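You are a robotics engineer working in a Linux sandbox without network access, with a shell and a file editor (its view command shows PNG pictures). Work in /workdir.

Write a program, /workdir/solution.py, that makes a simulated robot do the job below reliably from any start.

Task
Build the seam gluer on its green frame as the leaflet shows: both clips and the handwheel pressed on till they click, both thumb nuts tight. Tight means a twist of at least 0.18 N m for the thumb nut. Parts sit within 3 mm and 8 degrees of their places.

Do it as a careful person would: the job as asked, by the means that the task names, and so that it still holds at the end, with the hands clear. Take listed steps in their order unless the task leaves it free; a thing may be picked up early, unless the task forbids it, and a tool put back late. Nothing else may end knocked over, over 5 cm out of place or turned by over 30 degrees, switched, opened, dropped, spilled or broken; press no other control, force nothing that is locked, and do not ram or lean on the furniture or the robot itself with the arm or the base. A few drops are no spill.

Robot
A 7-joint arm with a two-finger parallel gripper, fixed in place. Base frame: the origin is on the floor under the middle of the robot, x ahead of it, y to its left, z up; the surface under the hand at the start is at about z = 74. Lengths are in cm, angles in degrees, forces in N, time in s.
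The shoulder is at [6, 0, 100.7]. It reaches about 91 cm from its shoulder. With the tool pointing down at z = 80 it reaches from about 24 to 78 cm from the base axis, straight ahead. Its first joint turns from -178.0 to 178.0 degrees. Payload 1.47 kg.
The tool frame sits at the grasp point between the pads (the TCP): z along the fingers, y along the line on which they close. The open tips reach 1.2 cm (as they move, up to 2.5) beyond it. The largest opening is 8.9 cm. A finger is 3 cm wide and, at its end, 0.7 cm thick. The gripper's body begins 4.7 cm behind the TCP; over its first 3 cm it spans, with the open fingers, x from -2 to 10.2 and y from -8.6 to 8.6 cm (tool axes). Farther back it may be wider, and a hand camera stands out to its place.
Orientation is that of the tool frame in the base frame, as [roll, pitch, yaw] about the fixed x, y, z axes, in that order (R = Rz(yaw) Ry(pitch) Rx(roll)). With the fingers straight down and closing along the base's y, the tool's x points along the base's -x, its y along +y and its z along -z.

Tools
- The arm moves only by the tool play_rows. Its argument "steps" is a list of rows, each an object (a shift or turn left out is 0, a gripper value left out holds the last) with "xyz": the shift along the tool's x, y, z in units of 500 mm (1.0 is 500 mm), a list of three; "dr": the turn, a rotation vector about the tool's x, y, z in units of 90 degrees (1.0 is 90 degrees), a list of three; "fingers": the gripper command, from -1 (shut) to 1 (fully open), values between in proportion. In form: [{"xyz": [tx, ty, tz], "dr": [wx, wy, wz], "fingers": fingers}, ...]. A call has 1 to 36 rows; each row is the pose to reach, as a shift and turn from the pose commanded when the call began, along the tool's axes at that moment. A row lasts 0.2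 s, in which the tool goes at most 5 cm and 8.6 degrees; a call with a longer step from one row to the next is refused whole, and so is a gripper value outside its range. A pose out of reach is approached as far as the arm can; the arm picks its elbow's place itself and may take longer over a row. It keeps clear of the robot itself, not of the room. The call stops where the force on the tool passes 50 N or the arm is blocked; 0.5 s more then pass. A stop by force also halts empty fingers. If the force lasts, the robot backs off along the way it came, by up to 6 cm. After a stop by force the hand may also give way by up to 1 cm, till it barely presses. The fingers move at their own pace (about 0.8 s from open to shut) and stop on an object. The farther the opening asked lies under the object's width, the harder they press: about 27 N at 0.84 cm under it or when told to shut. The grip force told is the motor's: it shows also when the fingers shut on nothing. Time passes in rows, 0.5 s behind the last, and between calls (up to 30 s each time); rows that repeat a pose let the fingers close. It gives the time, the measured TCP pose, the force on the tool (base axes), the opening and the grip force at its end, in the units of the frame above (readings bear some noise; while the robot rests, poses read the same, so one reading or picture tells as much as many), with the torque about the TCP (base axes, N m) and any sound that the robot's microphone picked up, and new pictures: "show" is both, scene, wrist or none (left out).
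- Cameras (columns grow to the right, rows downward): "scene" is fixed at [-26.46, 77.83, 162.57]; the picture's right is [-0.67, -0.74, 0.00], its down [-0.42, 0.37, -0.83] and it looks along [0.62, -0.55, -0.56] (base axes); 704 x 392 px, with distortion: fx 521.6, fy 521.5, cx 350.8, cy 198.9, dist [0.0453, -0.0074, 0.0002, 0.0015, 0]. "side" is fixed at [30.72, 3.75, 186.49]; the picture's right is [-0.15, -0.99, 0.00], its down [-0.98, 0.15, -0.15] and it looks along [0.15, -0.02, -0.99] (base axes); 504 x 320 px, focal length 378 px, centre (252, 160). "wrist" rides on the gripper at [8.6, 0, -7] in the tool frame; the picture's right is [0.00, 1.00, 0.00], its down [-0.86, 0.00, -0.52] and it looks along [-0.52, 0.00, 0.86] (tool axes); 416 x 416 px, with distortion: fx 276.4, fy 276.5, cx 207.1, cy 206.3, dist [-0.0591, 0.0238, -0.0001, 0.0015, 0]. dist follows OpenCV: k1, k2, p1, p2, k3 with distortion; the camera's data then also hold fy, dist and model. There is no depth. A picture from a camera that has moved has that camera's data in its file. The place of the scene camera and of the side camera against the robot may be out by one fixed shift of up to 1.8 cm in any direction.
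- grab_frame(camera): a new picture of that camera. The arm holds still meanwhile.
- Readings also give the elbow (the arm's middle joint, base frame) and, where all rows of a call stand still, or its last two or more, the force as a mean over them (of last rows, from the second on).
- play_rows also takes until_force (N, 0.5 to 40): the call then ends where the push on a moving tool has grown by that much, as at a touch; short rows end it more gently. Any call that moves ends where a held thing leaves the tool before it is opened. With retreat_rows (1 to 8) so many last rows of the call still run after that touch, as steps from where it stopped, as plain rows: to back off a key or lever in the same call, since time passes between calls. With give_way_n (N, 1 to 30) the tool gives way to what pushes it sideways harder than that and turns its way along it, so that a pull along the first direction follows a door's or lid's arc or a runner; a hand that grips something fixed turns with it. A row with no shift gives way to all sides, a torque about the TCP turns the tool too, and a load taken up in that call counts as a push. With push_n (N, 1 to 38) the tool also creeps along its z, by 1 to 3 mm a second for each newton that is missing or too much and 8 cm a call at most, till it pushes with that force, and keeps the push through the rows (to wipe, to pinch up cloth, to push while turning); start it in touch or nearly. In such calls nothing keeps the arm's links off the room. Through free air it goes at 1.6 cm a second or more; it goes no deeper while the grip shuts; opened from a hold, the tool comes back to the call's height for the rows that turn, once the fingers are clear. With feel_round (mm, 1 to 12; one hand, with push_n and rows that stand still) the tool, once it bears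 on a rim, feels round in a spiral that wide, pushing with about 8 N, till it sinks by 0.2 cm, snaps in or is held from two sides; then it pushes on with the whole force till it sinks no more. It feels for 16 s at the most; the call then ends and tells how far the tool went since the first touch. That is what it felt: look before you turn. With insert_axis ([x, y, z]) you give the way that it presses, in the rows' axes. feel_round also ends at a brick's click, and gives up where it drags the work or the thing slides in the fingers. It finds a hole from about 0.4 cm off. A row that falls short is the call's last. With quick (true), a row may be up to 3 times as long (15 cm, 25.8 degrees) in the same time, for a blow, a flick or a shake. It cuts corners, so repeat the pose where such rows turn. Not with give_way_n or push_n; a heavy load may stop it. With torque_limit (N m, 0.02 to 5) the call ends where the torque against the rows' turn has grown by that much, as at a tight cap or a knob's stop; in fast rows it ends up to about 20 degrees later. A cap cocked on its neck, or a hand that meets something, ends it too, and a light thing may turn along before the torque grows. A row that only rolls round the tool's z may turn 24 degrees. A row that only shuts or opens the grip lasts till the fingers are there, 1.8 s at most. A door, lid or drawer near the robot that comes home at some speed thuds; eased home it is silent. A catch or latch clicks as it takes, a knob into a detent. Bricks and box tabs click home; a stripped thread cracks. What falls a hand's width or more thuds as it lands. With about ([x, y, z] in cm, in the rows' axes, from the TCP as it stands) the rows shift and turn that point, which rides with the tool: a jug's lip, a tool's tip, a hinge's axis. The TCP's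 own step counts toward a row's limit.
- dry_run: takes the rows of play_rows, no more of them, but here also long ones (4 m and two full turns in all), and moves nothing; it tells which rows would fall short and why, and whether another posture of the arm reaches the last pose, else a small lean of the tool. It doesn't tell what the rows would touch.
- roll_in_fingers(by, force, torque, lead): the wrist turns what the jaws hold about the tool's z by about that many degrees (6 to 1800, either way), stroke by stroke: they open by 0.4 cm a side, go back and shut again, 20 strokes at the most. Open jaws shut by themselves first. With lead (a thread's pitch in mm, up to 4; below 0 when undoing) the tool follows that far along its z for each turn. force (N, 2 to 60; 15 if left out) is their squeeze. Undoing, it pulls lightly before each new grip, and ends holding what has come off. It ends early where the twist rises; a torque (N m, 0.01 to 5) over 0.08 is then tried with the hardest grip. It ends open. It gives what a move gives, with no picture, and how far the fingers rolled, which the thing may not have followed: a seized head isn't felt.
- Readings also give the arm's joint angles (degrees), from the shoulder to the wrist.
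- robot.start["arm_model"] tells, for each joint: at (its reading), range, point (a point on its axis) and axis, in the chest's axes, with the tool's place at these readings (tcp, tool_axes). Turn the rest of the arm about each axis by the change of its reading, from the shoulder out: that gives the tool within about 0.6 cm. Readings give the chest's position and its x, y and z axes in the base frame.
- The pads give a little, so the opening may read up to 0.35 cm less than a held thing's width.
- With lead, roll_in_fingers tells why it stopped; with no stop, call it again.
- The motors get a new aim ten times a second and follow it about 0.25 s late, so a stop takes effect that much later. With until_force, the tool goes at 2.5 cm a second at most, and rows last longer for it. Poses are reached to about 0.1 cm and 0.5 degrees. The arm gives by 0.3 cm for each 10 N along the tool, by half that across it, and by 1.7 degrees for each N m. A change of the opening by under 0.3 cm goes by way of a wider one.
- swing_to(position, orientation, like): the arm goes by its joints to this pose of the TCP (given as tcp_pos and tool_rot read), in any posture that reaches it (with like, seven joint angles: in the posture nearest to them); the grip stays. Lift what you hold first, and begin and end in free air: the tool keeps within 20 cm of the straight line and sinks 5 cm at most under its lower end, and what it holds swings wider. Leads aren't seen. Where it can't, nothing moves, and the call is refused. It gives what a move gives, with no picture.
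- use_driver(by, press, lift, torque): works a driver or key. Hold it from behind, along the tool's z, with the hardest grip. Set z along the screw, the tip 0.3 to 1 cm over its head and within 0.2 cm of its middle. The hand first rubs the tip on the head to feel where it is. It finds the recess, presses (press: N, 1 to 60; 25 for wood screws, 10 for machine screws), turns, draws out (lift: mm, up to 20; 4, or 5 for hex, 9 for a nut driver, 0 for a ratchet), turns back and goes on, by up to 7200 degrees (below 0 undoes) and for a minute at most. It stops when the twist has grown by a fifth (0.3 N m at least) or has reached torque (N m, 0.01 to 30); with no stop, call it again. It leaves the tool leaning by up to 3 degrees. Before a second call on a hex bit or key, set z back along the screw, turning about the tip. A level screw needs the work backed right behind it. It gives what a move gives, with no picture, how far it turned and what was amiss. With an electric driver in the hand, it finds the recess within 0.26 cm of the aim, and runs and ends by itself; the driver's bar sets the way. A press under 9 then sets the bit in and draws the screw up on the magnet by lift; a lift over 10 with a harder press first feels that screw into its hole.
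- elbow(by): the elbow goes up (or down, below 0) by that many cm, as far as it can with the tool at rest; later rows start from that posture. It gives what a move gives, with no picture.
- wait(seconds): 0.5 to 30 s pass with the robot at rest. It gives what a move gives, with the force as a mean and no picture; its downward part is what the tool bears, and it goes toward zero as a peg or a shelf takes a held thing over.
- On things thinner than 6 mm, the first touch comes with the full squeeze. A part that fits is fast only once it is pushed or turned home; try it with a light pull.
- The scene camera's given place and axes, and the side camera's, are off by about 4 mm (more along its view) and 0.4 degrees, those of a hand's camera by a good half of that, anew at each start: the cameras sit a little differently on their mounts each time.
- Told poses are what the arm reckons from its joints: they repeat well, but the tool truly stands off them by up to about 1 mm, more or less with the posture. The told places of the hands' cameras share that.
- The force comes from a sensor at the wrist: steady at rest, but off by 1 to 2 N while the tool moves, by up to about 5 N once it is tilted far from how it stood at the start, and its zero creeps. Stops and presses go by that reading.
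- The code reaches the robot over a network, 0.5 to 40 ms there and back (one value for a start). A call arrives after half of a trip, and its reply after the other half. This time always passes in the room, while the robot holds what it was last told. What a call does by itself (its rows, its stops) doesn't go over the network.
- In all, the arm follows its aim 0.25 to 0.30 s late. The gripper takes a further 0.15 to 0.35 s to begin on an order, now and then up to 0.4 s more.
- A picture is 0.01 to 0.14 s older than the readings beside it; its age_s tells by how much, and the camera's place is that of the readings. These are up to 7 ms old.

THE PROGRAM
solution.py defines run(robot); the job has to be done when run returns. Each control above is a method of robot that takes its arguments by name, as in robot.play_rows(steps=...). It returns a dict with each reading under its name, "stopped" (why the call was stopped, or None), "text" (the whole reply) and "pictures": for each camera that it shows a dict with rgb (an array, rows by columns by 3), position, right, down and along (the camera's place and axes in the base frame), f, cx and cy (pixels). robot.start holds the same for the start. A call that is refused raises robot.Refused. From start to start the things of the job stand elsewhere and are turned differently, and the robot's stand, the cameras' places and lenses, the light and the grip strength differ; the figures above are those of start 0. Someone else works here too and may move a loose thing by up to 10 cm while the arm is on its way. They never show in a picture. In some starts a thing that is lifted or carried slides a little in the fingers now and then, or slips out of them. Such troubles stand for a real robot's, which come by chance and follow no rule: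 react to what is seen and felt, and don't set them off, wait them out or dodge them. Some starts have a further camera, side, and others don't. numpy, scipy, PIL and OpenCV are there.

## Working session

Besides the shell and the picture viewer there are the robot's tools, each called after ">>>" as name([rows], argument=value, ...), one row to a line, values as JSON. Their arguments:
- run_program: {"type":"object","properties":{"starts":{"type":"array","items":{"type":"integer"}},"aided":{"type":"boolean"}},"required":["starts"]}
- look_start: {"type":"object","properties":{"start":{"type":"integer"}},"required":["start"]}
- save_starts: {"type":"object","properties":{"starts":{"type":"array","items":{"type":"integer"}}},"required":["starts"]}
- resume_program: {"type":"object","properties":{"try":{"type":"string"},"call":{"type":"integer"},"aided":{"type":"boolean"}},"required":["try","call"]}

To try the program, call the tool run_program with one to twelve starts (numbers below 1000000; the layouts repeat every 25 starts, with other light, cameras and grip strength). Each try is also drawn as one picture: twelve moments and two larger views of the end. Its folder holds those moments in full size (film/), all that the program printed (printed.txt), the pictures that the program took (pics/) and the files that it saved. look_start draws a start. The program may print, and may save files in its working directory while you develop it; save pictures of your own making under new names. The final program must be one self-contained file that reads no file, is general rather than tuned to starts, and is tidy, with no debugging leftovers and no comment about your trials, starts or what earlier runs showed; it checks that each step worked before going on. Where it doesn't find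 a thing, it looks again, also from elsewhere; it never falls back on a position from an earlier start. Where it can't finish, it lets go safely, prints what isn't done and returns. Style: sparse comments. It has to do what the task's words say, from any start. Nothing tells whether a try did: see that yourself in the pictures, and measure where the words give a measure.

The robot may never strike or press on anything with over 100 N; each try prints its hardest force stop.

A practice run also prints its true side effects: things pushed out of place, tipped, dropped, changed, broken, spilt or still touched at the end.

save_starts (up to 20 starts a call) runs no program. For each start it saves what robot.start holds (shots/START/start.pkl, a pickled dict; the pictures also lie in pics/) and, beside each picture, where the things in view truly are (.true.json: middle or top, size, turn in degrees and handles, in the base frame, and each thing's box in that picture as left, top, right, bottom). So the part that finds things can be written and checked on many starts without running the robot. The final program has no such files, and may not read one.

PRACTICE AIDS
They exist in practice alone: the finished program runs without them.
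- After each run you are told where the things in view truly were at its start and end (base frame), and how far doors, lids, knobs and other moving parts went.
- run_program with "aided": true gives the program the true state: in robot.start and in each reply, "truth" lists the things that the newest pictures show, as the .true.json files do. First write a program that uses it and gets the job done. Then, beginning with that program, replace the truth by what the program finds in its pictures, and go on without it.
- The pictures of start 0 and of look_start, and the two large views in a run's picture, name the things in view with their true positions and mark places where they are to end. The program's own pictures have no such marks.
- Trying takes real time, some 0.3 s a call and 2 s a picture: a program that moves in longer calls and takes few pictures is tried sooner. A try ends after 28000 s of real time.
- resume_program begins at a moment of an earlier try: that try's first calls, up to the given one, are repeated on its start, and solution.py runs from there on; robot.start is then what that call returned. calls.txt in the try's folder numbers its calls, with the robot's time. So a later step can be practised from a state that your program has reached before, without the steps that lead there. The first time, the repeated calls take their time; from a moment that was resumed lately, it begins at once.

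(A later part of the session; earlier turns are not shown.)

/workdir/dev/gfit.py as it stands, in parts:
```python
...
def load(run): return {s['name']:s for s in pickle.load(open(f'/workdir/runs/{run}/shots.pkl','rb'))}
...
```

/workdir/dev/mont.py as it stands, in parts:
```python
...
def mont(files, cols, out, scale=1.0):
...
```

```bash
cd /workdir; ls; ls dev src runs; cat src/a_base.py src/b_shapes.py src/c_fit.py
```

```text
dev
out
pics
runs
shots
solution.py
src
start0
dev:
e1.py
e2.py
e3.py
e4.py
frame.pkl
g_fing.py
g_frame.py
g_parts.py
geo.py
gfit.py
mont.py
t1.py
t2.py
xlib.py

runs:
002_start1
003_start2
004_start2
005_start2
006_start2

src:
a_base.py
b_shapes.py
c_fit.py
"""Builds the seam gluer. Lengths are in cm, angles in degrees, poses are 4 x 4 matrices."""
import itertools

import cv2
import numpy as np
from scipy import ndimage
from scipy.spatial import cKDTree
from scipy.spatial.transform import Rotation

EX, EY, EZ = np.eye(3)


# ---------------------------------------------------------------- poses

def pose(p=(0, 0, 0), R=None):
    T = np.eye(4)
    T[:3, 3] = p
    if R is not None:
        T[:3, :3] = R
    return T


def shift(x=0.0, y=0.0, z=0.0):
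    return pose((x, y, z))


def turn(axis, degrees):
    return pose(R=Rotation.from_rotvec(np.radians(degrees) * np.asarray(axis, float)).as_matrix())


def inv(T):
    return pose(-T[:3, :3].T @ T[:3, 3], T[:3, :3].T)


def apply(T, P):
    return np.asarray(P, float) @ T[:3, :3].T + T[:3, 3]


def rotvec(R):
    return Rotation.from_matrix(R[:3, :3]).as_rotvec()


def angle(A, B):
    return np.degrees(np.linalg.norm(rotvec(A[:3, :3].T @ B[:3, :3])))


def gap(A, B):
    return np.linalg.norm(A[:3, 3] - B[:3, 3])


def heading(v):
    return np.degrees(np.arctan2(v[1], v[0]))


def wrap(a):
    return (a + 180) % 360 - 180


def unit(v):
    return v / np.maximum(np.linalg.norm(v, axis=-1, keepdims=True), 1e-9)


def nudge(T, d):
    """T shifted by d[:3] and turned about its own origin by d[3:] (radians)."""
    return pose(T[:3, 3] + d[:3], Rotation.from_rotvec(d[3:]).as_matrix() @ T[:3, :3])


def between(A, B, s):
    return nudge(A, s * np.r_[B[:3, 3] - A[:3, 3], rotvec(B[:3, :3] @ A[:3, :3].T)])


def reading_pose(reply):
    return pose(reply["tcp_pos"], Rotation.from_euler("xyz", reply["tool_rot"], degrees=True).as_matrix())


# ---------------------------------------------------------------- shapes

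def rect(u0, u1, v0, v1):
    return [(u0, v0), (u1, v0), (u1, v1), (u0, v1)]


def arc(u, v, r, a0, a1, n):
    return [(u + r * np.cos(a), v + r * np.sin(a)) for a in np.radians(np.linspace(a0, a1, n))]


def circle(u, v, r, n=16):
    return arc(u, v, r * (1 + 3.3 / n ** 2), 0, 360, n + 1)[:-1]


class Prism:
    """An outline with holes, drawn out along one axis; the outline uses the other two in their order."""

    def __init__(self, axis, lo, hi, outline, *holes):
        self.order = [a for a in range(3) if a != axis] + [axis]
        self.lo, self.hi = min(lo, hi), max(lo, hi)
        self.rings = []
        for k, ring in enumerate((outline,) + holes):
            ring = np.array(ring, float)
            after = np.roll(ring, -1, 0)
            area = np.sum(ring[:, 0] * after[:, 1] - ring[:, 1] * after[:, 0])
            self.rings.append(ring if (area > 0) == (k == 0) else ring[::-1])
        self.a = np.vstack(self.rings)
        self.d = np.vstack([np.roll(r, -1, 0) - r for r in self.rings])
        self.low = self.lift([*self.a.min(0), self.lo])
        self.high = self.lift([*self.a.max(0), self.hi])

    def lift(self, P):
        return np.asarray(P, float)[..., np.argsort(self.order)]

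    def covers(self, uv):
        s = (uv[:, 1:2] - self.a[:, 1]) / np.where(self.d[:, 1] == 0, 1e-12, self.d[:, 1])
        return ((s >= 0) & (s < 1) & (self.a[:, 0] + s * self.d[:, 0] > uv[:, :1])).sum(1) % 2 == 1

    def contains(self, P):
        out = np.all((P > self.low) & (P < self.high), 1)
        out[out] = self.covers(P[out][:, self.order[:2]])
        return out

    def hides(self, P, eye):
        D = eye - P
        D = np.where(np.abs(D) < 1e-9, 1e-9, D)
        t0, t1 = (self.low - P) / D, (self.high - P) / D
        near, far = np.maximum(np.minimum(t0, t1).max(1), 0), np.minimum(np.maximum(t0, t1).min(1), 1)
        out = near < far
        if out.any():
            p, d, near, far = P[out][:, self.order[:2]], D[out][:, self.order[:2]], near[out, None], far[out, None]
            wu, wv = self.a[:, 0] - p[:, :1], self.a[:, 1] - p[:, 1:]
            det = d[:, :1] * self.d[:, 1] - d[:, 1:] * self.d[:, 0] + 1e-12
            t, s = (wu * self.d[:, 1] - wv * self.d[:, 0]) / det, (wu * d[:, 1:] - wv * d[:, :1]) / det
            out[out] = ((t > near) & (t < far) & (s >= 0) & (s <= 1)).any(1) | self.covers(p + d * (near + far) / 2)
        return out

    def edges(self):
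        """Each edge as its two ends and the normals of its two faces."""
        for ring in self.rings:
            d = unit(np.roll(ring, -1, 0) - ring)
            normal = np.c_[d[:, 1], -d[:, 0], 0 * d[:, 0]]
            for k, a in enumerate(ring):
                b = ring[(k + 1) % len(ring)]
                yield self.lift([[*a, self.lo], [*b, self.lo], normal[k], -EZ])
                yield self.lift([[*a, self.hi], [*b, self.hi], normal[k], EZ])
                yield self.lift([[*a, self.lo], [*a, self.hi], normal[k], normal[k - 1]])


def box(x0, x1, y0, y1, z0, z1):
    return Prism(2, z0, z1, rect(x0, x1, y0, y1))


def spindle(*steps):
    """Round steps (radius, from, to) along y."""
    return [Prism(1, a, b, circle(0, 0, r, 24)) for r, a, b in steps]


class Shape:
    """A union of prisms, with points along its edges; mute picks points that aren't to be matched."""

    def __init__(self, prisms, step=0.2, mute=None):
        self.prisms = prisms
        self.low = np.min([p.low for p in prisms], 0)
        self.high = np.max([p.high for p in prisms], 0)
        rows = []
        for a, b, n1, n2 in itertools.chain(*(p.edges() for p in prisms)):
            n = max(1, int(np.linalg.norm(b - a) / step))
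            rows += [(a + (b - a) * (k + 0.5) / n, unit(b - a), n1, n2) for k in range(n)]
        P, tangent, n1, n2 = np.array(rows).transpose(1, 0, 2)
        sharp = np.sum(n1 * n2, 1) < 0.8
        ahead, side1, side2 = (self.contains(P + 0.02 * d) for d in (n1 + n2, n1 - n2, n2 - n1))
        keep = np.where(sharp, np.where(ahead, ~(side1 & side2), side1 == side2), ~ahead)
        self.wire = P[keep]
        if mute:
            keep &= ~mute(P)
        fold = (sharp & ahead)[:, None]
        out = np.where(fold & side1[:, None], n2 - n1, np.where(fold & side2[:, None], n1 - n2, n1 + n2))
        self.P, self.tangent, self.n1, self.n2 = P[keep], tangent[keep], n1[keep], n2[keep]
        self.sharp, self.outside = sharp[keep], (P + 0.02 * out)[keep]

    def contains(self, P):
        return np.any([p.contains(P) for p in self.prisms], 0)

    def hides(self, P, eye):
        out = np.zeros(len(P), bool)
        for prism in self.prisms:
            out |= prism.hides(P, eye)
        return out

    def seen_from(self, eye):
        """The edge points in sight, and which of them lie on the outline."""
        f1, f2 = (np.sum(n * (eye - self.P), 1) > 0 for n in (self.n1, self.n2))
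        k = np.flatnonzero(np.where(self.sharp, f1 | f2, f1 != f2))
        k = k[~self.hides(self.outside[k], eye)]
        return k, (f1 != f2)[k]


# ---------------------------------------------------------------- pictures and edge matching

class View:
    """A picture with its camera's pose."""

    def __init__(self, picture, camera):
        self.rgb = picture["rgb"].astype(np.float32)
        self.h, self.w = self.rgb.shape[:2]
        self.f = np.array([picture["f"], picture.get("fy", picture["f"])], float)
        self.c = np.array([picture["cx"], picture["cy"]], float)
        self.dist = np.array(picture.get("dist", np.zeros(5)), float)
        self.camera = camera
        self.screens = []
        r, g, b = self.rgb.transpose(2, 0, 1)
        luma = cv2.GaussianBlur(0.3 * r + 0.55 * g + 0.15 * b, (0, 0), 0.6)
        chroma = cv2.GaussianBlur(np.dstack([r - g, (r + g) / 2 - b]), (0, 0), 0.9)
        self.tones = np.dstack([luma, 0.6 * chroma])

    def project(self, P):
        Q = apply(inv(self.camera), P)
        x, y = (Q[..., k] / np.maximum(Q[..., 2], 0.5) for k in (0, 1))
        r2 = np.minimum(x * x + y * y, 1.5)
        k1, k2, p1, p2, k3 = self.dist
        s = 1 + r2 * (k1 + r2 * (k2 + r2 * k3))
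        return np.stack([x * s + 2 * p1 * x * y + p2 * (r2 + 2 * x * x),
                         y * s + 2 * p2 * x * y + p1 * (r2 + 2 * y * y)], -1) * self.f + self.c

    def rays(self, uv):
        K = np.array([[self.f[0], 0, self.c[0]], [0, self.f[1], self.c[1]], [0, 0, 1]])
        xy = cv2.undistortPoints(np.asarray(uv, float).reshape(-1, 1, 2), K, self.dist)[:, 0]
        return np.c_[xy, np.ones(len(xy))] @ self.camera[:3, :3].T

    def on_level(self, uv, z):
        d, eye = self.rays(uv), self.camera[:3, 3]
        return eye + d * ((z - eye[2]) / np.minimum(d[:, 2], -1e-3))[:, None]

    def shows(self, P, others=(), margin=4):
        uv = self.project(P)
        ok = np.all((uv > margin) & (uv < np.array([self.w, self.h]) - 1 - margin), 1)
        for shape, T in (*self.screens, *others):
            if ok.any():
                ok[ok] = ~shape.hides(apply(inv(T), P[ok]), apply(inv(T), self.camera[:3, 3]))
        return ok

    def edges(self, shape, T, others=()):
        """The shape's edge points in sight: their numbers, pixels, and normals in the picture."""
        k, outline = shape.seen_from(apply(inv(T), self.camera[:3, 3]))
        ok = self.shows(apply(T, shape.outside[k]), others)
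        k, outline = k[ok], outline[ok]
        uv = self.project(apply(T, shape.P[k]))
        along = unit(self.project(apply(T, shape.P[k] + 0.01 * shape.tangent[k])) - uv)
        return k, uv, np.c_[-along[:, 1], along[:, 0]], outline

    def slopes(self, uv, normal, reach):
        """How steeply the picture changes along each normal, in half pixels up to reach either way."""
        s = np.arange(-reach - 1, reach + 1.1, 0.5)
        along = np.c_[normal[:, 1], -normal[:, 0]]
        profile = 0
        for t in (-1.2, 0, 1.2):
            at = ((uv + t * along)[:, None] + s[:, None] * normal[:, None]).astype(np.float32)
            profile = profile + cv2.remap(self.tones, at, None, cv2.INTER_CUBIC, borderMode=cv2.BORDER_REPLICATE) / 3
        return s[1:-1], np.linalg.norm(profile[:, 2:] - profile[:, :-2], axis=2)

    def match(self, uv, normal, reach):
        """The offset to the likeliest edge on each normal, and how clear it is (0 to 1)."""
        s, g = self.slopes(uv, normal, reach)
        peak = (g[:, 1:-1] >= g[:, :-2]) & (g[:, 1:-1] > g[:, 2:])
        clear = g[:, 1:-1] ** 2 / (g[:, 1:-1] ** 2 + 6.0 ** 2) * peak
        j = np.argmax(clear * np.exp(-0.5 * (s[1:-1] / reach) ** 2), 1)
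        i = np.arange(len(j))
        a, b, c = g[i, j], g[i, j + 1], g[i, j + 2]
        return s[j + 1] + 0.5 * np.clip(0.5 * (a - c) / np.minimum(a - 2 * b + c, -1e-6), -0.5, 0.5), clear[i, j]
```

```bash
cd /workdir; cat dev/gfit.py dev/g_frame.py dev/g_parts.py dev/g_fing.py dev/xlib.py dev/geo.py dev/mont.py
```

```text
import sys; sys.path.insert(0,'/workdir/dev')
for f in ('a_base','b_shapes','c_fit'): exec(open(f'/workdir/src/{f}.py').read())
import pickle
from mont import mont
np.set_printoptions(precision=3,suppress=True,linewidth=170)
def told(p):
    R=np.array([p['right'],p['down'],p['along']],float).T; U,_,V=np.linalg.svd(R)
    return pose(p['position'],U@V)
def load(run): return {s['name']:s for s in pickle.load(open(f'/workdir/runs/{run}/shots.pkl','rb'))}
def draw(v,items,scale=3,crop=None,gamma=0.7):
    im=cv2.resize((255*(v.rgb[:,:,::-1]/255)**gamma).astype(np.uint8),None,fx=scale,fy=scale,interpolation=cv2.INTER_CUBIC)
    U=[]
    for sh,T in items:
        k,uv,n,o=v.edges(sh,T); U.append(uv)
        for u in uv: cv2.circle(im,tuple(np.round(((u+.5)*scale-.5)*8).astype(int).tolist()),7,(255,0,255),-1,cv2.LINE_AA,3)
    if crop:
        U=np.vstack(U); c=((U.min(0)+U.max(0))/2*scale).astype(int) if len(U) else np.array([600,600]); h=crop*scale//2
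        im=cv2.copyMakeBorder(im,h,h,h,h,0)[c[1]:c[1]+2*h,c[0]:c[0]+2*h]
    return im[::-1,::-1].copy()
def geofit(build,par,free,T0,pics,mount=np.zeros(6),fit_mount=False,dof=(0,1,5),reaches=(5,4,3,3,2,2,1.5,1.5,1.5),pv=0.05,screens=None):
    """joint fit of shape parameters, pose, hand-eye, per-view offsets"""
    par=dict(par); T=T0.copy(); V=[View(p,told(p)) for p in pics]; base=[told(p) for p in pics]
    dv=np.zeros((len(V),6)); mount=mount.copy()
    def cam(i,m,d): return nudge(base[i]@nudge(np.eye(4),m),d)
    for reach in reaches:
        sh=build(par); dP=[]
        for n in free:
            for e in (1e-6,-1e-6,1e-7):
                s2=build({**par,n:par[n]+e})
                if len(s2.P)==len(sh.P) and np.abs(s2.P-sh.P).max()<1e-4: break
            else:
                j=cKDTree(s2.P).query(sh.P)[1]; d=(s2.P[j]-sh.P)/e; d[np.abs(d).max(1)>20]=0; dP.append(d); continue
            dP.append((s2.P-sh.P)/e)
        nf=len(free); N=nf+12+6*len(V); H=np.zeros((N,N)); b=np.zeros(N); res=[]
        for i,v in enumerate(V):
            v.camera=cam(i,mount,dv[i])
            if screens: v.screens=screens(pics[i],v)
            k,uv,n,o=v.edges(sh,T)
            if len(k)<5: continue
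            r,w=v.match(uv,n,reach); w=w*np.maximum(1-(r/(reach+.3))**2,0)**2
            J=np.zeros((len(k),N)); e=1e-4; P=sh.P[k]
            col=lambda Q:np.sum((v.project(Q)-uv)*n,1)/e
            for a in range(nf): J[:,a]=col(apply(T,P+e*dP[a][k]))
            for a in range(6):
                d=np.eye(6)[a]*e
                J[:,nf+a]=col(apply(nudge(T,d),P))
                v.camera=cam(i,mount+d,dv[i]); J[:,nf+6+a]=col(apply(T,P))
                v.camera=cam(i,mount,dv[i]+d); J[:,nf+12+6*i+a]=col(apply(T,P))
                v.camera=cam(i,mount,dv[i])
            H+=J.T@(J*w[:,None]); b+=J.T@(r*w); res.append(np.c_[r,w])
        sig=np.r_[[.3]*nf,[3 if a in dof else 1e-6 for a in range(6)],([.3]*3+[.006]*3) if fit_mount else [1e-7]*6,([pv]*3+[pv/50]*3)*len(V)]
        cur=np.r_[np.zeros(nf+6),mount*fit_mount,dv.ravel()]
        x=np.linalg.solve(H+np.diag(1/sig**2),b-cur/sig**2)
        for a,n in enumerate(free): par[n]+=x[a]
        T=nudge(T,x[nf:nf+6]); mount+=x[nf+6:nf+12]; dv+=x[nf+12:].reshape(-1,6)
    res=np.vstack(res); print('rms',np.sqrt(np.sum(res[:,0]**2*res[:,1])/res[:,1].sum()),'w',res[:,1].mean())
    print({k:round(float(v),3) for k,v in par.items()}); print('T',T[:3,3],np.degrees(rotvec(T)),'mount',mount[:3],np.degrees(mount[3:]),'dv',dv.std(0))
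    for i,v in enumerate(V): v.camera=cam(i,mount,dv[i])
    return par,T,mount,V,build(par)
from gfit import *
def build(p):
    g=type('P',(),p)
    L=[box(g.bx0,g.bx1,-g.by,g.by,0,g.bz)]
    for s in (1,-1):
        out=[(-g.po,g.bz),(g.lo,g.bz),(g.lo,g.lz),(g.lo-.15,g.lz),(g.li,g.lz2),(g.li,g.nz),(g.po,g.nz),(g.po,g.pz),(g.pi,g.pz),(g.pi,g.sz),(-g.pi,g.sz),(-g.pi,g.pz),(-g.po,g.pz)]
        L.append(Prism(1,s*g.uy0,s*g.uy1,out))
        for t in (1,-1): L.append(Prism(2,g.pz,g.ppz,circle(t*g.ppx,s*(g.uy0+g.uy1)/2,g.ppr,12)))
        L.append(box(g.f0,g.f1,s*g.y0,s*g.y1,g.bz,g.fz)); L.append(box(g.r0,g.r1,s*g.y0,s*g.y1,g.bz,g.rz))
        ym=s*(g.y0+g.y1)/2
        L+=[Prism(2,g.fz,g.stz,circle(g.stx,ym,g.str,12)),Prism(2,g.fz,g.fpz,circle(g.fpx,ym,g.fpr,12)),Prism(2,g.rz,g.rpz,circle(g.rpx,ym,g.rpr,12))]
        L+=[box(s*g.a0,s*g.a1,-g.al,g.al,g.bz,g.az),box(-g.cl,g.cl,s*g.c0,s*g.c1,g.bz,g.az)]
    return Shape(L,0.3,lambda P:(P[:,2]>g.pz-.5)&(P[:,2]<g.pz+.1)&(abs(P[:,1])>6))
par=dict(bx0=-9.8,bx1=8.2,by=9,bz=1,po=2.25,pi=1.08,lo=4.1,li=3.5,lz=7.5,lz2=6.8,nz=6,pz=11.6,sz=4,uy0=6.8,uy1=8,ppx=1.65,ppr=.26,ppz=12.5,f0=-7.7,f1=-3.5,y0=3.65,y1=5.05,fz=7.3,r0=5,r1=7.35,rz=6.95,stx=-6.9,str=.3,stz=10.5,fpx=-4.1,fpr=.27,fpz=9.3,rpx=6.25,rpr=.27,rpz=8.15,a0=3.1,a1=3.5,al=3,az=1.4,cl=2,c0=5.9,c1=6.3)
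S=load('004_start2'); names=[k for k in S if k.startswith('F_')]
def screens(p,v):
    t=pose(p['tcp'],Rotation.from_euler('xyz',p['rot'],degrees=True).as_matrix())
    return [(FS,t)]
FS=Shape([box(-1.8,1.8,4.1,9,-6,1.5),box(-1.8,1.8,-9,-4.1,-6,1.5)],5)
par,T,mount,V,sh=geofit(build,par,[k for k in par if k not in ("ppr","a1","a0","c0","c1","pz")],shift(57,-1.7,74),[S[k] for k in names],fit_mount=True,dof=(0,1,2,3,4,5),screens=screens)
pickle.dump((par,T,mount),open('frame.pkl','wb'))
mont([draw(V[names.index(k)],[(sh,T)],3,300) for k in ('F_-90_low','F_90_low','F_45_low','F_180_0')],2,'../out/m.png')
from gfit import *
_,_,mount=pickle.load(open('frame.pkl','rb'))
S={**load('004_start2'),**load('005_start2')}
FS=Shape([box(-1.8,1.8,4.1,9,-6,1.5),box(-1.8,1.8,-9,-4.1,-6,1.5)],5)
def screens(p,v): return [(FS,pose(p['tcp'],Rotation.from_euler('xyz',p['rot'],degrees=True).as_matrix()))]
G=lambda p:type('P',(),p)
def slider(top,bot):
    def b(p):
        g=G(p)
        def out(w):
            o=[(-w,0)]
            if bot: o+=arc(0,g.bz,g.r,180,0,7) if abs(g.bz)<9e-9 else [(u,v+g.bz*(0<k<6)) for k,(u,v) in enumerate(arc(0,0,g.r,180,0,7))]
            o+=[(w,0),(w,g.h)]
            if top: o+=[(u,v+g.tz*(0<k<6)) for k,(u,v) in enumerate(arc(0,g.h,g.r,0,-180,7))]
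            return o+[(-w,g.h)]
        return Shape([Prism(1,-g.t,-g.ti,out(g.w)),Prism(1,-g.ti,g.ti,out(g.wi)),Prism(1,g.ti,g.t,out(g.w))],0.15)
    return b
def bar(p):
    g=G(p); return Shape([Prism(2,0,g.h,rect(-g.l,g.l,-g.w,g.w),circle(g.o+g.x,0,g.r),circle(g.o-g.x,0,g.r))],0.15)
def feed(p):
    g=G(p); return Shape([Prism(2,0,g.h,rect(-g.w,g.w,-g.l,g.l),*[circle(g.o+a*g.x,b*g.y,g.r) for a in (1,-1) for b in (1,-1)])],0.2)
def yellow(p):
    g=G(p); return Shape([Prism(2,0,g.h,rect(-g.w,g.w,-g.l,g.l),*[circle(g.o,b*g.y,g.r) for b in (1,-1)])],0.2)
def nut(p):
    g=G(p); return Shape([Prism(2,0,g.z,circle(0,0,g.rb)),Prism(2,g.z,g.h,circle(0,0,g.R,24),circle(0,0,g.r))],0.15)
def rr(w,l,r): return arc(w-r,l-r,r,0,90,4)+arc(r-w,l-r,r,90,180,4)+arc(r-w,r-l,r,180,270,4)+arc(w-r,r-l,r,270,360,4)
def pan(p):
    g=G(p); return Shape([Prism(2,g.h-.15,g.h,rr(g.w,g.l,g.r),rr(g.w-g.t,g.l-g.t,g.r-g.t)),Prism(2,0,g.h-.15,rr(g.w2,g.l2,g.r),rr(g.w3,g.l3,g.r-g.t)),Prism(2,0,g.fz,rr(g.w2,g.l2,g.r))],0.2)
def roller(p):
    g=G(p); return Shape(spindle((g.rs,-g.a,-g.c),(g.rc,-g.c,-g.b),(g.R,-g.b,g.b),(g.rc,g.b,g.c),(g.rs,g.c,g.e)),0.2)
def rod(p):
    g=G(p); return Shape(spindle((g.rs,-g.a,-g.b),(g.rc,-g.c1,-g.c0),(g.R,-g.b,g.b),(g.rc,g.c0,g.c1),(g.rs,g.b,g.k),(g.rk,g.k,g.e)),0.2)
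def wheel(p):
    g=G(p); return Shape([Prism(1,-g.t,g.t,circle(0,0,g.R,24),circle(0,0,g.r)),Prism(1,-g.c,-g.t,circle(0,0,g.rc,24))],0.2)
pick=lambda n:[S[k] for k in S if k.startswith(n+'_')]
at=lambda x,y,z,a:shift(x,y,z)@turn(EZ,a)
J=[('bronze',slider(1,0),dict(w=1.6,wi=1.05,t=.95,ti=.65,h=1.8,r=.52,tz=.01),at(43.1,17.3,74,-13),pick('bronze'),(0,1,5)),
('white',slider(1,1),dict(w=1.6,wi=1.05,t=.95,ti=.65,h=3.8,r=.52,tz=.01,bz=.01),at(48.7,25.2,74,27),pick('white'),(0,1,5)),
('black',slider(0,1),dict(w=1.6,wi=1.05,t=.95,ti=.65,h=2.1,r=.52,bz=.01),at(36.5,-3,74,39),pick('black'),(0,1,5)),
('clip',bar,dict(l=2.4,w=.9,h=1.4,x=1.65,r=.3,o=0),at(72.8,-.8,74,105),[S[k] for k in ('nut_180_0','nut_270_0','F_180_top','F_90_0','leaf' ) if k in S],(0,1,5)),
('guide',bar,dict(l=2.7,w=.8,h=1.2,x=1.4,r=.35,o=0),at(70.8,26.1,74,6),pick('guide'),(0,1,5)),
('feed',feed,dict(l=5.6,w=2.9,h=.6,x=1.4,y=4.4,r=.35,o=0),at(51.5,39.3,75.4,6),pick('feed'),(0,1,2,5)),
('yellow',yellow,dict(l=5.6,w=1.9,h=.8,y=4.4,r=.35,o=0),at(63.7,39,75.4,0),pick('yellow'),(0,1,2,5)),
('nut',nut,dict(R=1.3,h=1.5,z=.4,rb=.7,r=.3),at(67.7,1.5,74,0),[S[k] for k in ('nut_180_0','nut_270_0','F_180_0','F_225_low','F_-90_low','F_135_low','F_225_0')],(0,1)),
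('pan',pan,dict(w=2.9,l=5.7,h=3.6,r=.6,t=.2,w2=2.8,l2=5.6,w3=2.65,l3=5.45,fz=.2),at(61.7,18.1,74,-87),pick('pan'),(0,1,5)),
('steel',roller,dict(rs=.45,rc=.7,R=2.2,b=5,c=6.2,a=10.8,e=8.6),at(49.4,-25.2,77.5,0),pick('rack')+pick('steel'),(0,1,2,5)),
('red',roller,dict(rs=.45,rc=.7,R=1.6,b=5,c=6.2,a=8.6,e=8.6),at(56.9,-25.2,77.5,0),pick('rack')+pick('red'),(0,1,2,5)),
('rod',rod,dict(rs=.4,rc=.55,R=.6,b=5,c0=6.2,c1=6.6,a=8.2,k=8.2,e=10.4,rk=.8),at(63.4,-25.2,77.4,0),pick('rack')+pick('rod')+pick('red'),(0,1,2,5)),
('wheel',wheel,dict(R=2,t=.9,r=.45,c=1.1,rc=1.3),at(71.4,-36.3,76.3,0),pick('wheel'),(0,1,2,5))]
L=[]
for n,b,par,T,pics,dof in J:
    if len(sys.argv)>1 and n not in sys.argv: continue
    print('==',n); _,T,_,_,_=geofit(b,par,[],T,pics,mount,dof=dof,screens=screens,reaches=(8,6,4,3,2))
    par,T,_,V,sh=geofit(b,par,list(par),T,pics,mount,dof=dof,screens=screens,reaches=(3,2,2,1.5,1.5,1.5))
    c=int(np.linalg.norm(sh.high-sh.low)*16+20)
    L+=[cv2.resize(draw(V[i],[(sh,T)],4,c),(380,380),interpolation=cv2.INTER_AREA) for i in (0,2)]
mont(L,5,'../out/m.png')
from gfit import *
_,_,mount=pickle.load(open('frame.pkl','rb'))
S=load('005_start2')
G=lambda p:type('P',(),p)
def tip(w): return np.sqrt(5.5**2-(w/2-.9)**2)-2.99
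L=[]
for name in ('finger_1','finger_0.6','finger_0.3','finger_0','finger_-0.3','finger_-0.6'):
    pic=S[name]; w=pic['w']
    def b(p):
        g=G(p); z=tip(w); P=[]
        for s in (1,-1):
            y=w/2+g.dy
            P+=[box(-g.xp,g.xp,s*y,s*(y+g.tp),z-3.85,z-g.zp),box(-g.x,g.x,s*(y+g.tp),s*(y+g.t),z-4.2,z+g.z),box(-g.x2,g.x2,s*(y+g.t),s*(y+g.t2),z-4.2,z-g.s)]
        return Shape(P,.15,lambda Q:Q[:,2]<z-3.5)
    T=pose(pic['tcp'],Rotation.from_euler('xyz',pic['rot'],degrees=True).as_matrix())
    par=dict(dy=0,xp=1.5,tp=.15,zp=.2,x=1.6,t=.6,z=-.1,s=1.7,t2=1.3,x2=.9)
    m=np.r_[mount[:2],-0.267,mount[3:]]
    par,T2,_,V,sh=geofit(b,par,['dy','z','xp','zp','t','s','t2'],T,[pic],m,dof=(0,),pv=1e-5,reaches=(5,3,2,2,1.5,1.5))
    L.append(draw(V[0],[(sh,T2)],3,None,0.45)[150:600])
mont(L[::2],1,'../out/m.png')
import numpy as np, cv2, pickle, time
from scipy.spatial.transform import Rotation as Rot, Slerp
def rpy(r): return Rot.from_euler('xyz', r, degrees=True).as_matrix()
def Rz(a): return Rot.from_euler('z', a, degrees=True).as_matrix()
def Ry(a): return Rot.from_euler('y', a, degrees=True).as_matrix()
def Rx(a): return Rot.from_euler('x', a, degrees=True).as_matrix()
DOWN = np.diag([-1., 1., -1.])
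def tool(yaw=0, pitch=0, roll=0): return Rz(yaw) @ Ry(-pitch) @ Rx(roll) @ DOWN
CAM = np.array([8.6, 0, -7.]); CAMZ = np.array([-0.518, 0, 0.8553])
class X:
    def __init__(s, robot):
        s.r = robot; s.last = robot.start; s.sync(); s.shots = []
    def sync(s):
        s.p = np.array(s.last['tcp_pos'], float); s.R = rpy(s.last['tool_rot'])
    def go(s, p=None, R=None, f=None, v=4.5, w=8., hold=0, **kw):
        p = s.p if p is None else np.array(p, float); R = s.R if R is None else R
        rv = Rot.from_matrix(s.R.T @ R).as_rotvec()
        n = max(1, int(np.ceil(max(np.linalg.norm(p - s.p) / v, np.degrees(np.linalg.norm(rv)) / w))))
        P = [(s.p + (p - s.p) * k / n, s.R @ Rot.from_rotvec(rv * k / n).as_matrix()) for k in range(1, n + 1)]
        P += [P[-1]] * hold
        for i in range(0, len(P), 36):
            rows = []
            for q, Q in P[i:i + 36]:
                row = dict(xyz=(s.R.T @ (q - s.p) / 50).tolist(), dr=(Rot.from_matrix(s.R.T @ Q).as_rotvec() / (np.pi / 2)).tolist())
                if f is not None: row['fingers'] = f
                rows.append(row)
            s.last = s.r.play_rows(steps=rows, **kw)
            s.p, s.R = q, Q
            if s.last['stopped'] or 'out of reach' in s.last['text']:
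                print('STOP', s.last['text']); s.sync(); break
        e = np.array(s.last['tcp_pos']) - s.p
        if np.linalg.norm(e) > 0.5: print('OFF', e, s.last['text']); 
        return s.last
    def shot(s, name, cam='wrist'):
        r = s.r.grab_frame(camera=cam); pic = dict(r['pictures'][cam])
        pic['name'] = name; pic['tcp'] = s.last['tcp_pos']; pic['rot'] = s.last['tool_rot']; pic['truth'] = r.get('truth'); pic['q'] = s.last['joint angles']
        s.shots.append(pic); return pic
    def look(s, name, target, dist, yaw=0, pitch=0, roll=0):
        R = tool(yaw, pitch, roll)
        c = np.array(target) - dist * (R @ CAMZ)
        s.go(c - R @ CAM, R)
        print(name, s.last['tcp_pos'], s.last['joint angles'])
        return s.shot(name)
    def save(s, fn): pickle.dump(s.shots, open(fn, 'wb'))
    def spin(s, yaw_by):
        n = int(np.ceil(abs(yaw_by) / 120))
        for k in range(n): s.go(R=Rz(yaw_by / n) @ s.R)
import numpy as np, cv2, pickle
def cam_K(p): return np.array([[p['f'],0,p['cx']],[0,p.get('fy',p['f']),p['cy']],[0,0,1.]])
def cam_R(p): return np.array([p['right'],p['down'],p['along']],float)
def ray(p,uv):
    uv=np.array(uv,float).reshape(-1,1,2)
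    n=cv2.undistortPoints(uv,cam_K(p),np.array(p.get('dist',[0]*5),float)).reshape(-1,2)
    d=np.c_[n,np.ones(len(n))]@cam_R(p)
    return d/np.linalg.norm(d,axis=1)[:,None]
def onz(p,uv,z):
    d=ray(p,uv); o=np.array(p['position'],float)
    return o+d*((z-o[2])/d[:,2])[:,None]
def proj(p,X):
    X=np.array(X,float).reshape(-1,3); c=(X-p['position'])@cam_R(p).T
    return cv2.projectPoints(c,np.zeros(3),np.zeros(3),cam_K(p),np.array(p.get('dist',[0]*5),float))[0].reshape(-1,2)
def tri(obs):
    A=np.zeros((3,3));b=np.zeros(3)
    for p,uv in obs:
        d=ray(p,uv)[0];M=np.eye(3)-np.outer(d,d);A+=M;b+=M@np.array(p['position'])
    return np.linalg.solve(A,b)
def start(s): return pickle.load(open(f'/workdir/shots/{s}/start.pkl','rb'))
import sys, cv2, numpy as np
def mont(files, cols, out, scale=1.0):
    ims=[cv2.imread(f) if isinstance(f,str) else f for f in files]
    ims=[cv2.resize(i,None,fx=scale,fy=scale,interpolation=cv2.INTER_CUBIC) if scale!=1 else i for i in ims]
    h=max(i.shape[0] for i in ims); w=max(i.shape[1] for i in ims)
    rows=(len(ims)+cols-1)//cols
    M=np.zeros((rows*h,cols*w,3),np.uint8)
    for k,i in enumerate(ims):
        r,c=divmod(k,cols); M[r*h:r*h+i.shape[0],c*w:c*w+i.shape[1]]=i
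    cv2.imwrite(out,M)
if __name__=='__main__':
    mont(sys.argv[4:],int(sys.argv[1]),sys.argv[3],float(sys.argv[2]))
```

View /workdir/start0/pics/000_scene.png

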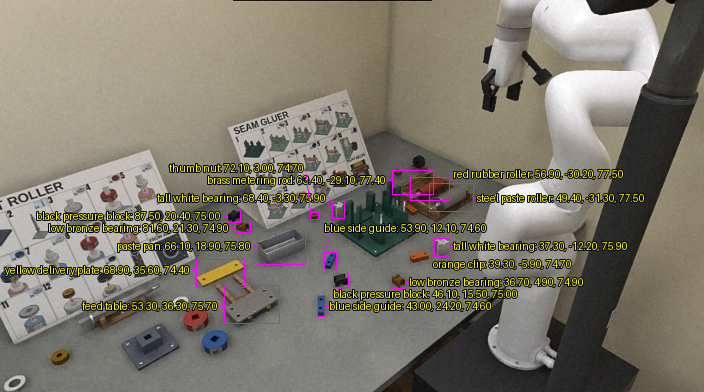

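```bash
cd /workdir; ls out shots shots/0 shots/0/pics; python3 -c "
import pickle
for r in ('003','004','005','006'):
    S=pickle.load(open(f'runs/{r}_start2/shots.pkl','rb')); print(r,[s['name'] for s in S])
"; cat shots/0/pics/*side.true.json | head -c 2500
```

```text
out:
m.png
m2.png
m3.png

shots:
0
1
10
11
2
3
4
5
6
7
8
9

shots/0:
pics
start.pkl

shots/0/pics:
000_scene.json
000_scene.png
000_scene.true.json
000_side.json
000_side.png
000_side.true.json
000_wrist.json
000_wrist.png
000_wrist.true.json
003 ['all', 'leaf21.5_14', 'leaf21.5_6', 'leaf21.5_-2', 'leaf21.5_-10', 'leaf21.5_-18', 'leaf13_-18', 'leaf13_-10', 'leaf13_-2', 'leaf13_6', 'leaf13_14', 'leaf5_14', 'leaf5_6', 'leaf5_-2', 'leaf5_-10', 'leaf5_-18']
004 ['F_-90_0', 'F_-90_top', 'F_-90_0b', 'F_-90_low', 'F_-45_0', 'F_-45_low', 'F_-90_0', 'F_-90_top', 'F_-90_0b', 'F_-90_low', 'F_225_0', 'F_225_low', 'F_180_0', 'F_180_top', 'F_180_0b', 'F_135_0', 'F_135_low', 'F_90_0', 'F_90_top', 'F_90_0b', 'F_90_low', 'F_45_0', 'F_45_low', 'bronze_60', 'bronze_105', 'bronze_150', 'bronze_195', 'bronze_240', 'bronze_285', 'bronze_top', 'white_60', 'white_105', 'white_150', 'white_195', 'white_240', 'white_285', 'white_top', 'black_60', 'black_105', 'black_150', 'black_195', 'black_240', 'black_285', 'black_top', 'clip_60', 'clip_105', 'clip_240', 'clip_285', 'clip_top']
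005 ['pan_270_0', 'pan_225_0', 'pan_180_0', 'pan_135_0', 'pan_90_-20', 'feed_90_0', 'feed_135_0', 'feed_180_0', 'feed_225_0', 'feed_270_-20', 'yellow_270_0', 'yellow_225_0', 'yellow_180_0', 'yellow_90_0', 'yellow_90_-20', 'guide_90_0', 'guide_135_0', 'guide_180_0', 'guide_225_0', 'guide_270_0', 'nut_270_0', 'nut_180_0', 'rack_180_0', 'rack_135_0', 'rack_90_0', 'rack_45_0', 'rack_90_25', 'rack_180_0', 'rack_225_0', 'rack_270_0', 'rack_270_-20', 'rod_180_0', 'red_180_0', 'steel_180_0', 'wheel_180_-15', 'wheel_270_0', 'wheel_290_25', 'wheel_180_-15', 'wheel_90_-5', 'wheel_50_5', 'wheel_20_10', 'finger_1', 'finger_0.6', 'finger_0.3', 'finger_0', 'finger_-0.3', 'finger_-0.6', 'finger_-1', 'sfinger_-1', 'sfinger_-0.5', 'sfinger_0', 'sfinger_0.5', 'sfinger_1', 'sg90']
006 ['body1.9', 'body2.6']
{"time_s": 0.0, "things": [{"name": "low bronze bearing", "centre": [36.7, 4.9, 74.9], "size": [1.9, 3.2, 1.8], "yaw": -95.0, "tilt": 0, "foot_top_z": [74.0, 75.8], "box": [239, 190, 247, 201]}, {"name": "low bronze bearing", "centre": [81.6, 21.3, 74.9], "size": [1.9, 3.2, 1.8], "yaw": -66.0, "tilt": 0, "foot_top_z": [74.0, 75.8], "box": [163, 54, 174, 67]}, {"name": "tall white bearing", "centre": [37.3, -12.2, 75.9], "size": [1.9, 3.2, 3.8], "yaw": -20.0, "tilt": 0, "foot_top_z": [74.0, 77.8], "box": [294, 179, 307, 189]}, {"name": "tall white bearing", "centre": [68.4, -3.3, 75.9], "size": [1.9, 3.2, 3.8], "yaw": 4.0, "tilt": 0, "foot_top_z": [74.0, 77.8], "box": [248, 81, 259, 94]}, {"name": "black pressure block", "centre": [46.1, 15.5, 75.0], "size": [1.9, 3.2, 2.1], "yaw": 158.0, "tilt": 0, "foot_top_z": [74.0, 76.1], "box": [196, 165, 209, 174]}, {"name": "black pressure block", "centre": [87.5, 20.4, 75.0], "size": [1.9, 3.2, 2.1], "yaw": -162.0, "tilt": 0, "foot_top_z": [74.0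, 76.1], "box": [163, 35, 176, 48]}, {"name": "steel paste roller", "centre": [49.4, -31.3, 77.5], "size": [4.4, 4.4, 19.4], "yaw": 0.0, "tilt": 90, "foot_top_z": [74.9, 80.1], "box": [325, 124, 391, 143]}, {"name": "red rubber roller", "centre": [56.9, -30.2, 77.5], "size": [3.2, 3.2, 17.2], "yaw": 0.0, "tilt": 90, "foot_top_z": [75.6, 79.4], "box": [320, 101, 378, 117]}, {"name": "brass metering rod", "centre": [63.4, -29.1, 77.4], "size": [1.6, 1.6, 18.6], "yaw": 0.0, "tilt": 90, "foot_top_z": [76.5, 78.3], "box": [310, 83, 372, 96]}, {"name": "paste pan", "centre": [66.1, 18.9, 75.8], "size": [11.4, 5.8, 3.6], "yaw": -98.0, "tilt": 0, "foot_top_z": [74.0, 77.6], "box": [162, 94, 202, 117]}, {"name": "feed table", "centre": [53.3, 36.3, 75.7], "size": [11.2, 5.8, 0.6], "yaw": -90.0, "tilt": 0, "foot_top_z": [75.4, 76.0], "box": [109, 144, 149, 169]}, {"name": "yellow delivery plate", "centre": [68.9, 35.6, 74.4], "size": [11.2, 3.8, 0.8], "yaw": -94.0, "tilt": 0, "foot_top_z": [74.0, 74.8], "box": [108, 99, 146, 115]}, {"name": "blue side guide", "centre": [43.0, 24.2, 74.6], "size": [1.6, 5.4, 1.2], "yaw": -131.0, "tilt": 0, "foot_top_z": [74.0, 75.2], "box": [167, 175, 183, 194]}, {"name": "blue side guide", "centre": [53.9, 12.1, 74.6], "size": [1.6, 5.4, 1.2], "yaw": 33.0, "tilt": 0, "foot_top_z": [74.0, 75.2], "box": [202, 135, 219, 151]}, {"name": "orange clip", "centre": [39.3, -5.9, 74.7], "size": [1.8, 4.8, 1.4], "yaw": 158.0, "tilt": 0, "foot_top_z": [74.0, 75.4
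```

```bash
cd /workdir/dev; python3 -c "
from gfit import *
S={**load('004_start2'),**load('005_start2')}
L=[S[k]['rgb'][::-1,::-1,::-1] for k in ('F_180_0','F_90_low','F_225_low','rack_180_0','wheel_270_0','wheel_90_-5','pan_180_0','feed_180_0','nut_180_0')]
mont([np.ascontiguousarray(l) for l in L],3,'../out/m.png',1.2)
import os
mont([f'/workdir/shots/{i}/pics/000_side.png' for i in range(12) if os.path.exists(f'/workdir/shots/{i}/pics/000_side.png')],3,'../out/m2.png',1.1)
"
```

```text
(no output)
```

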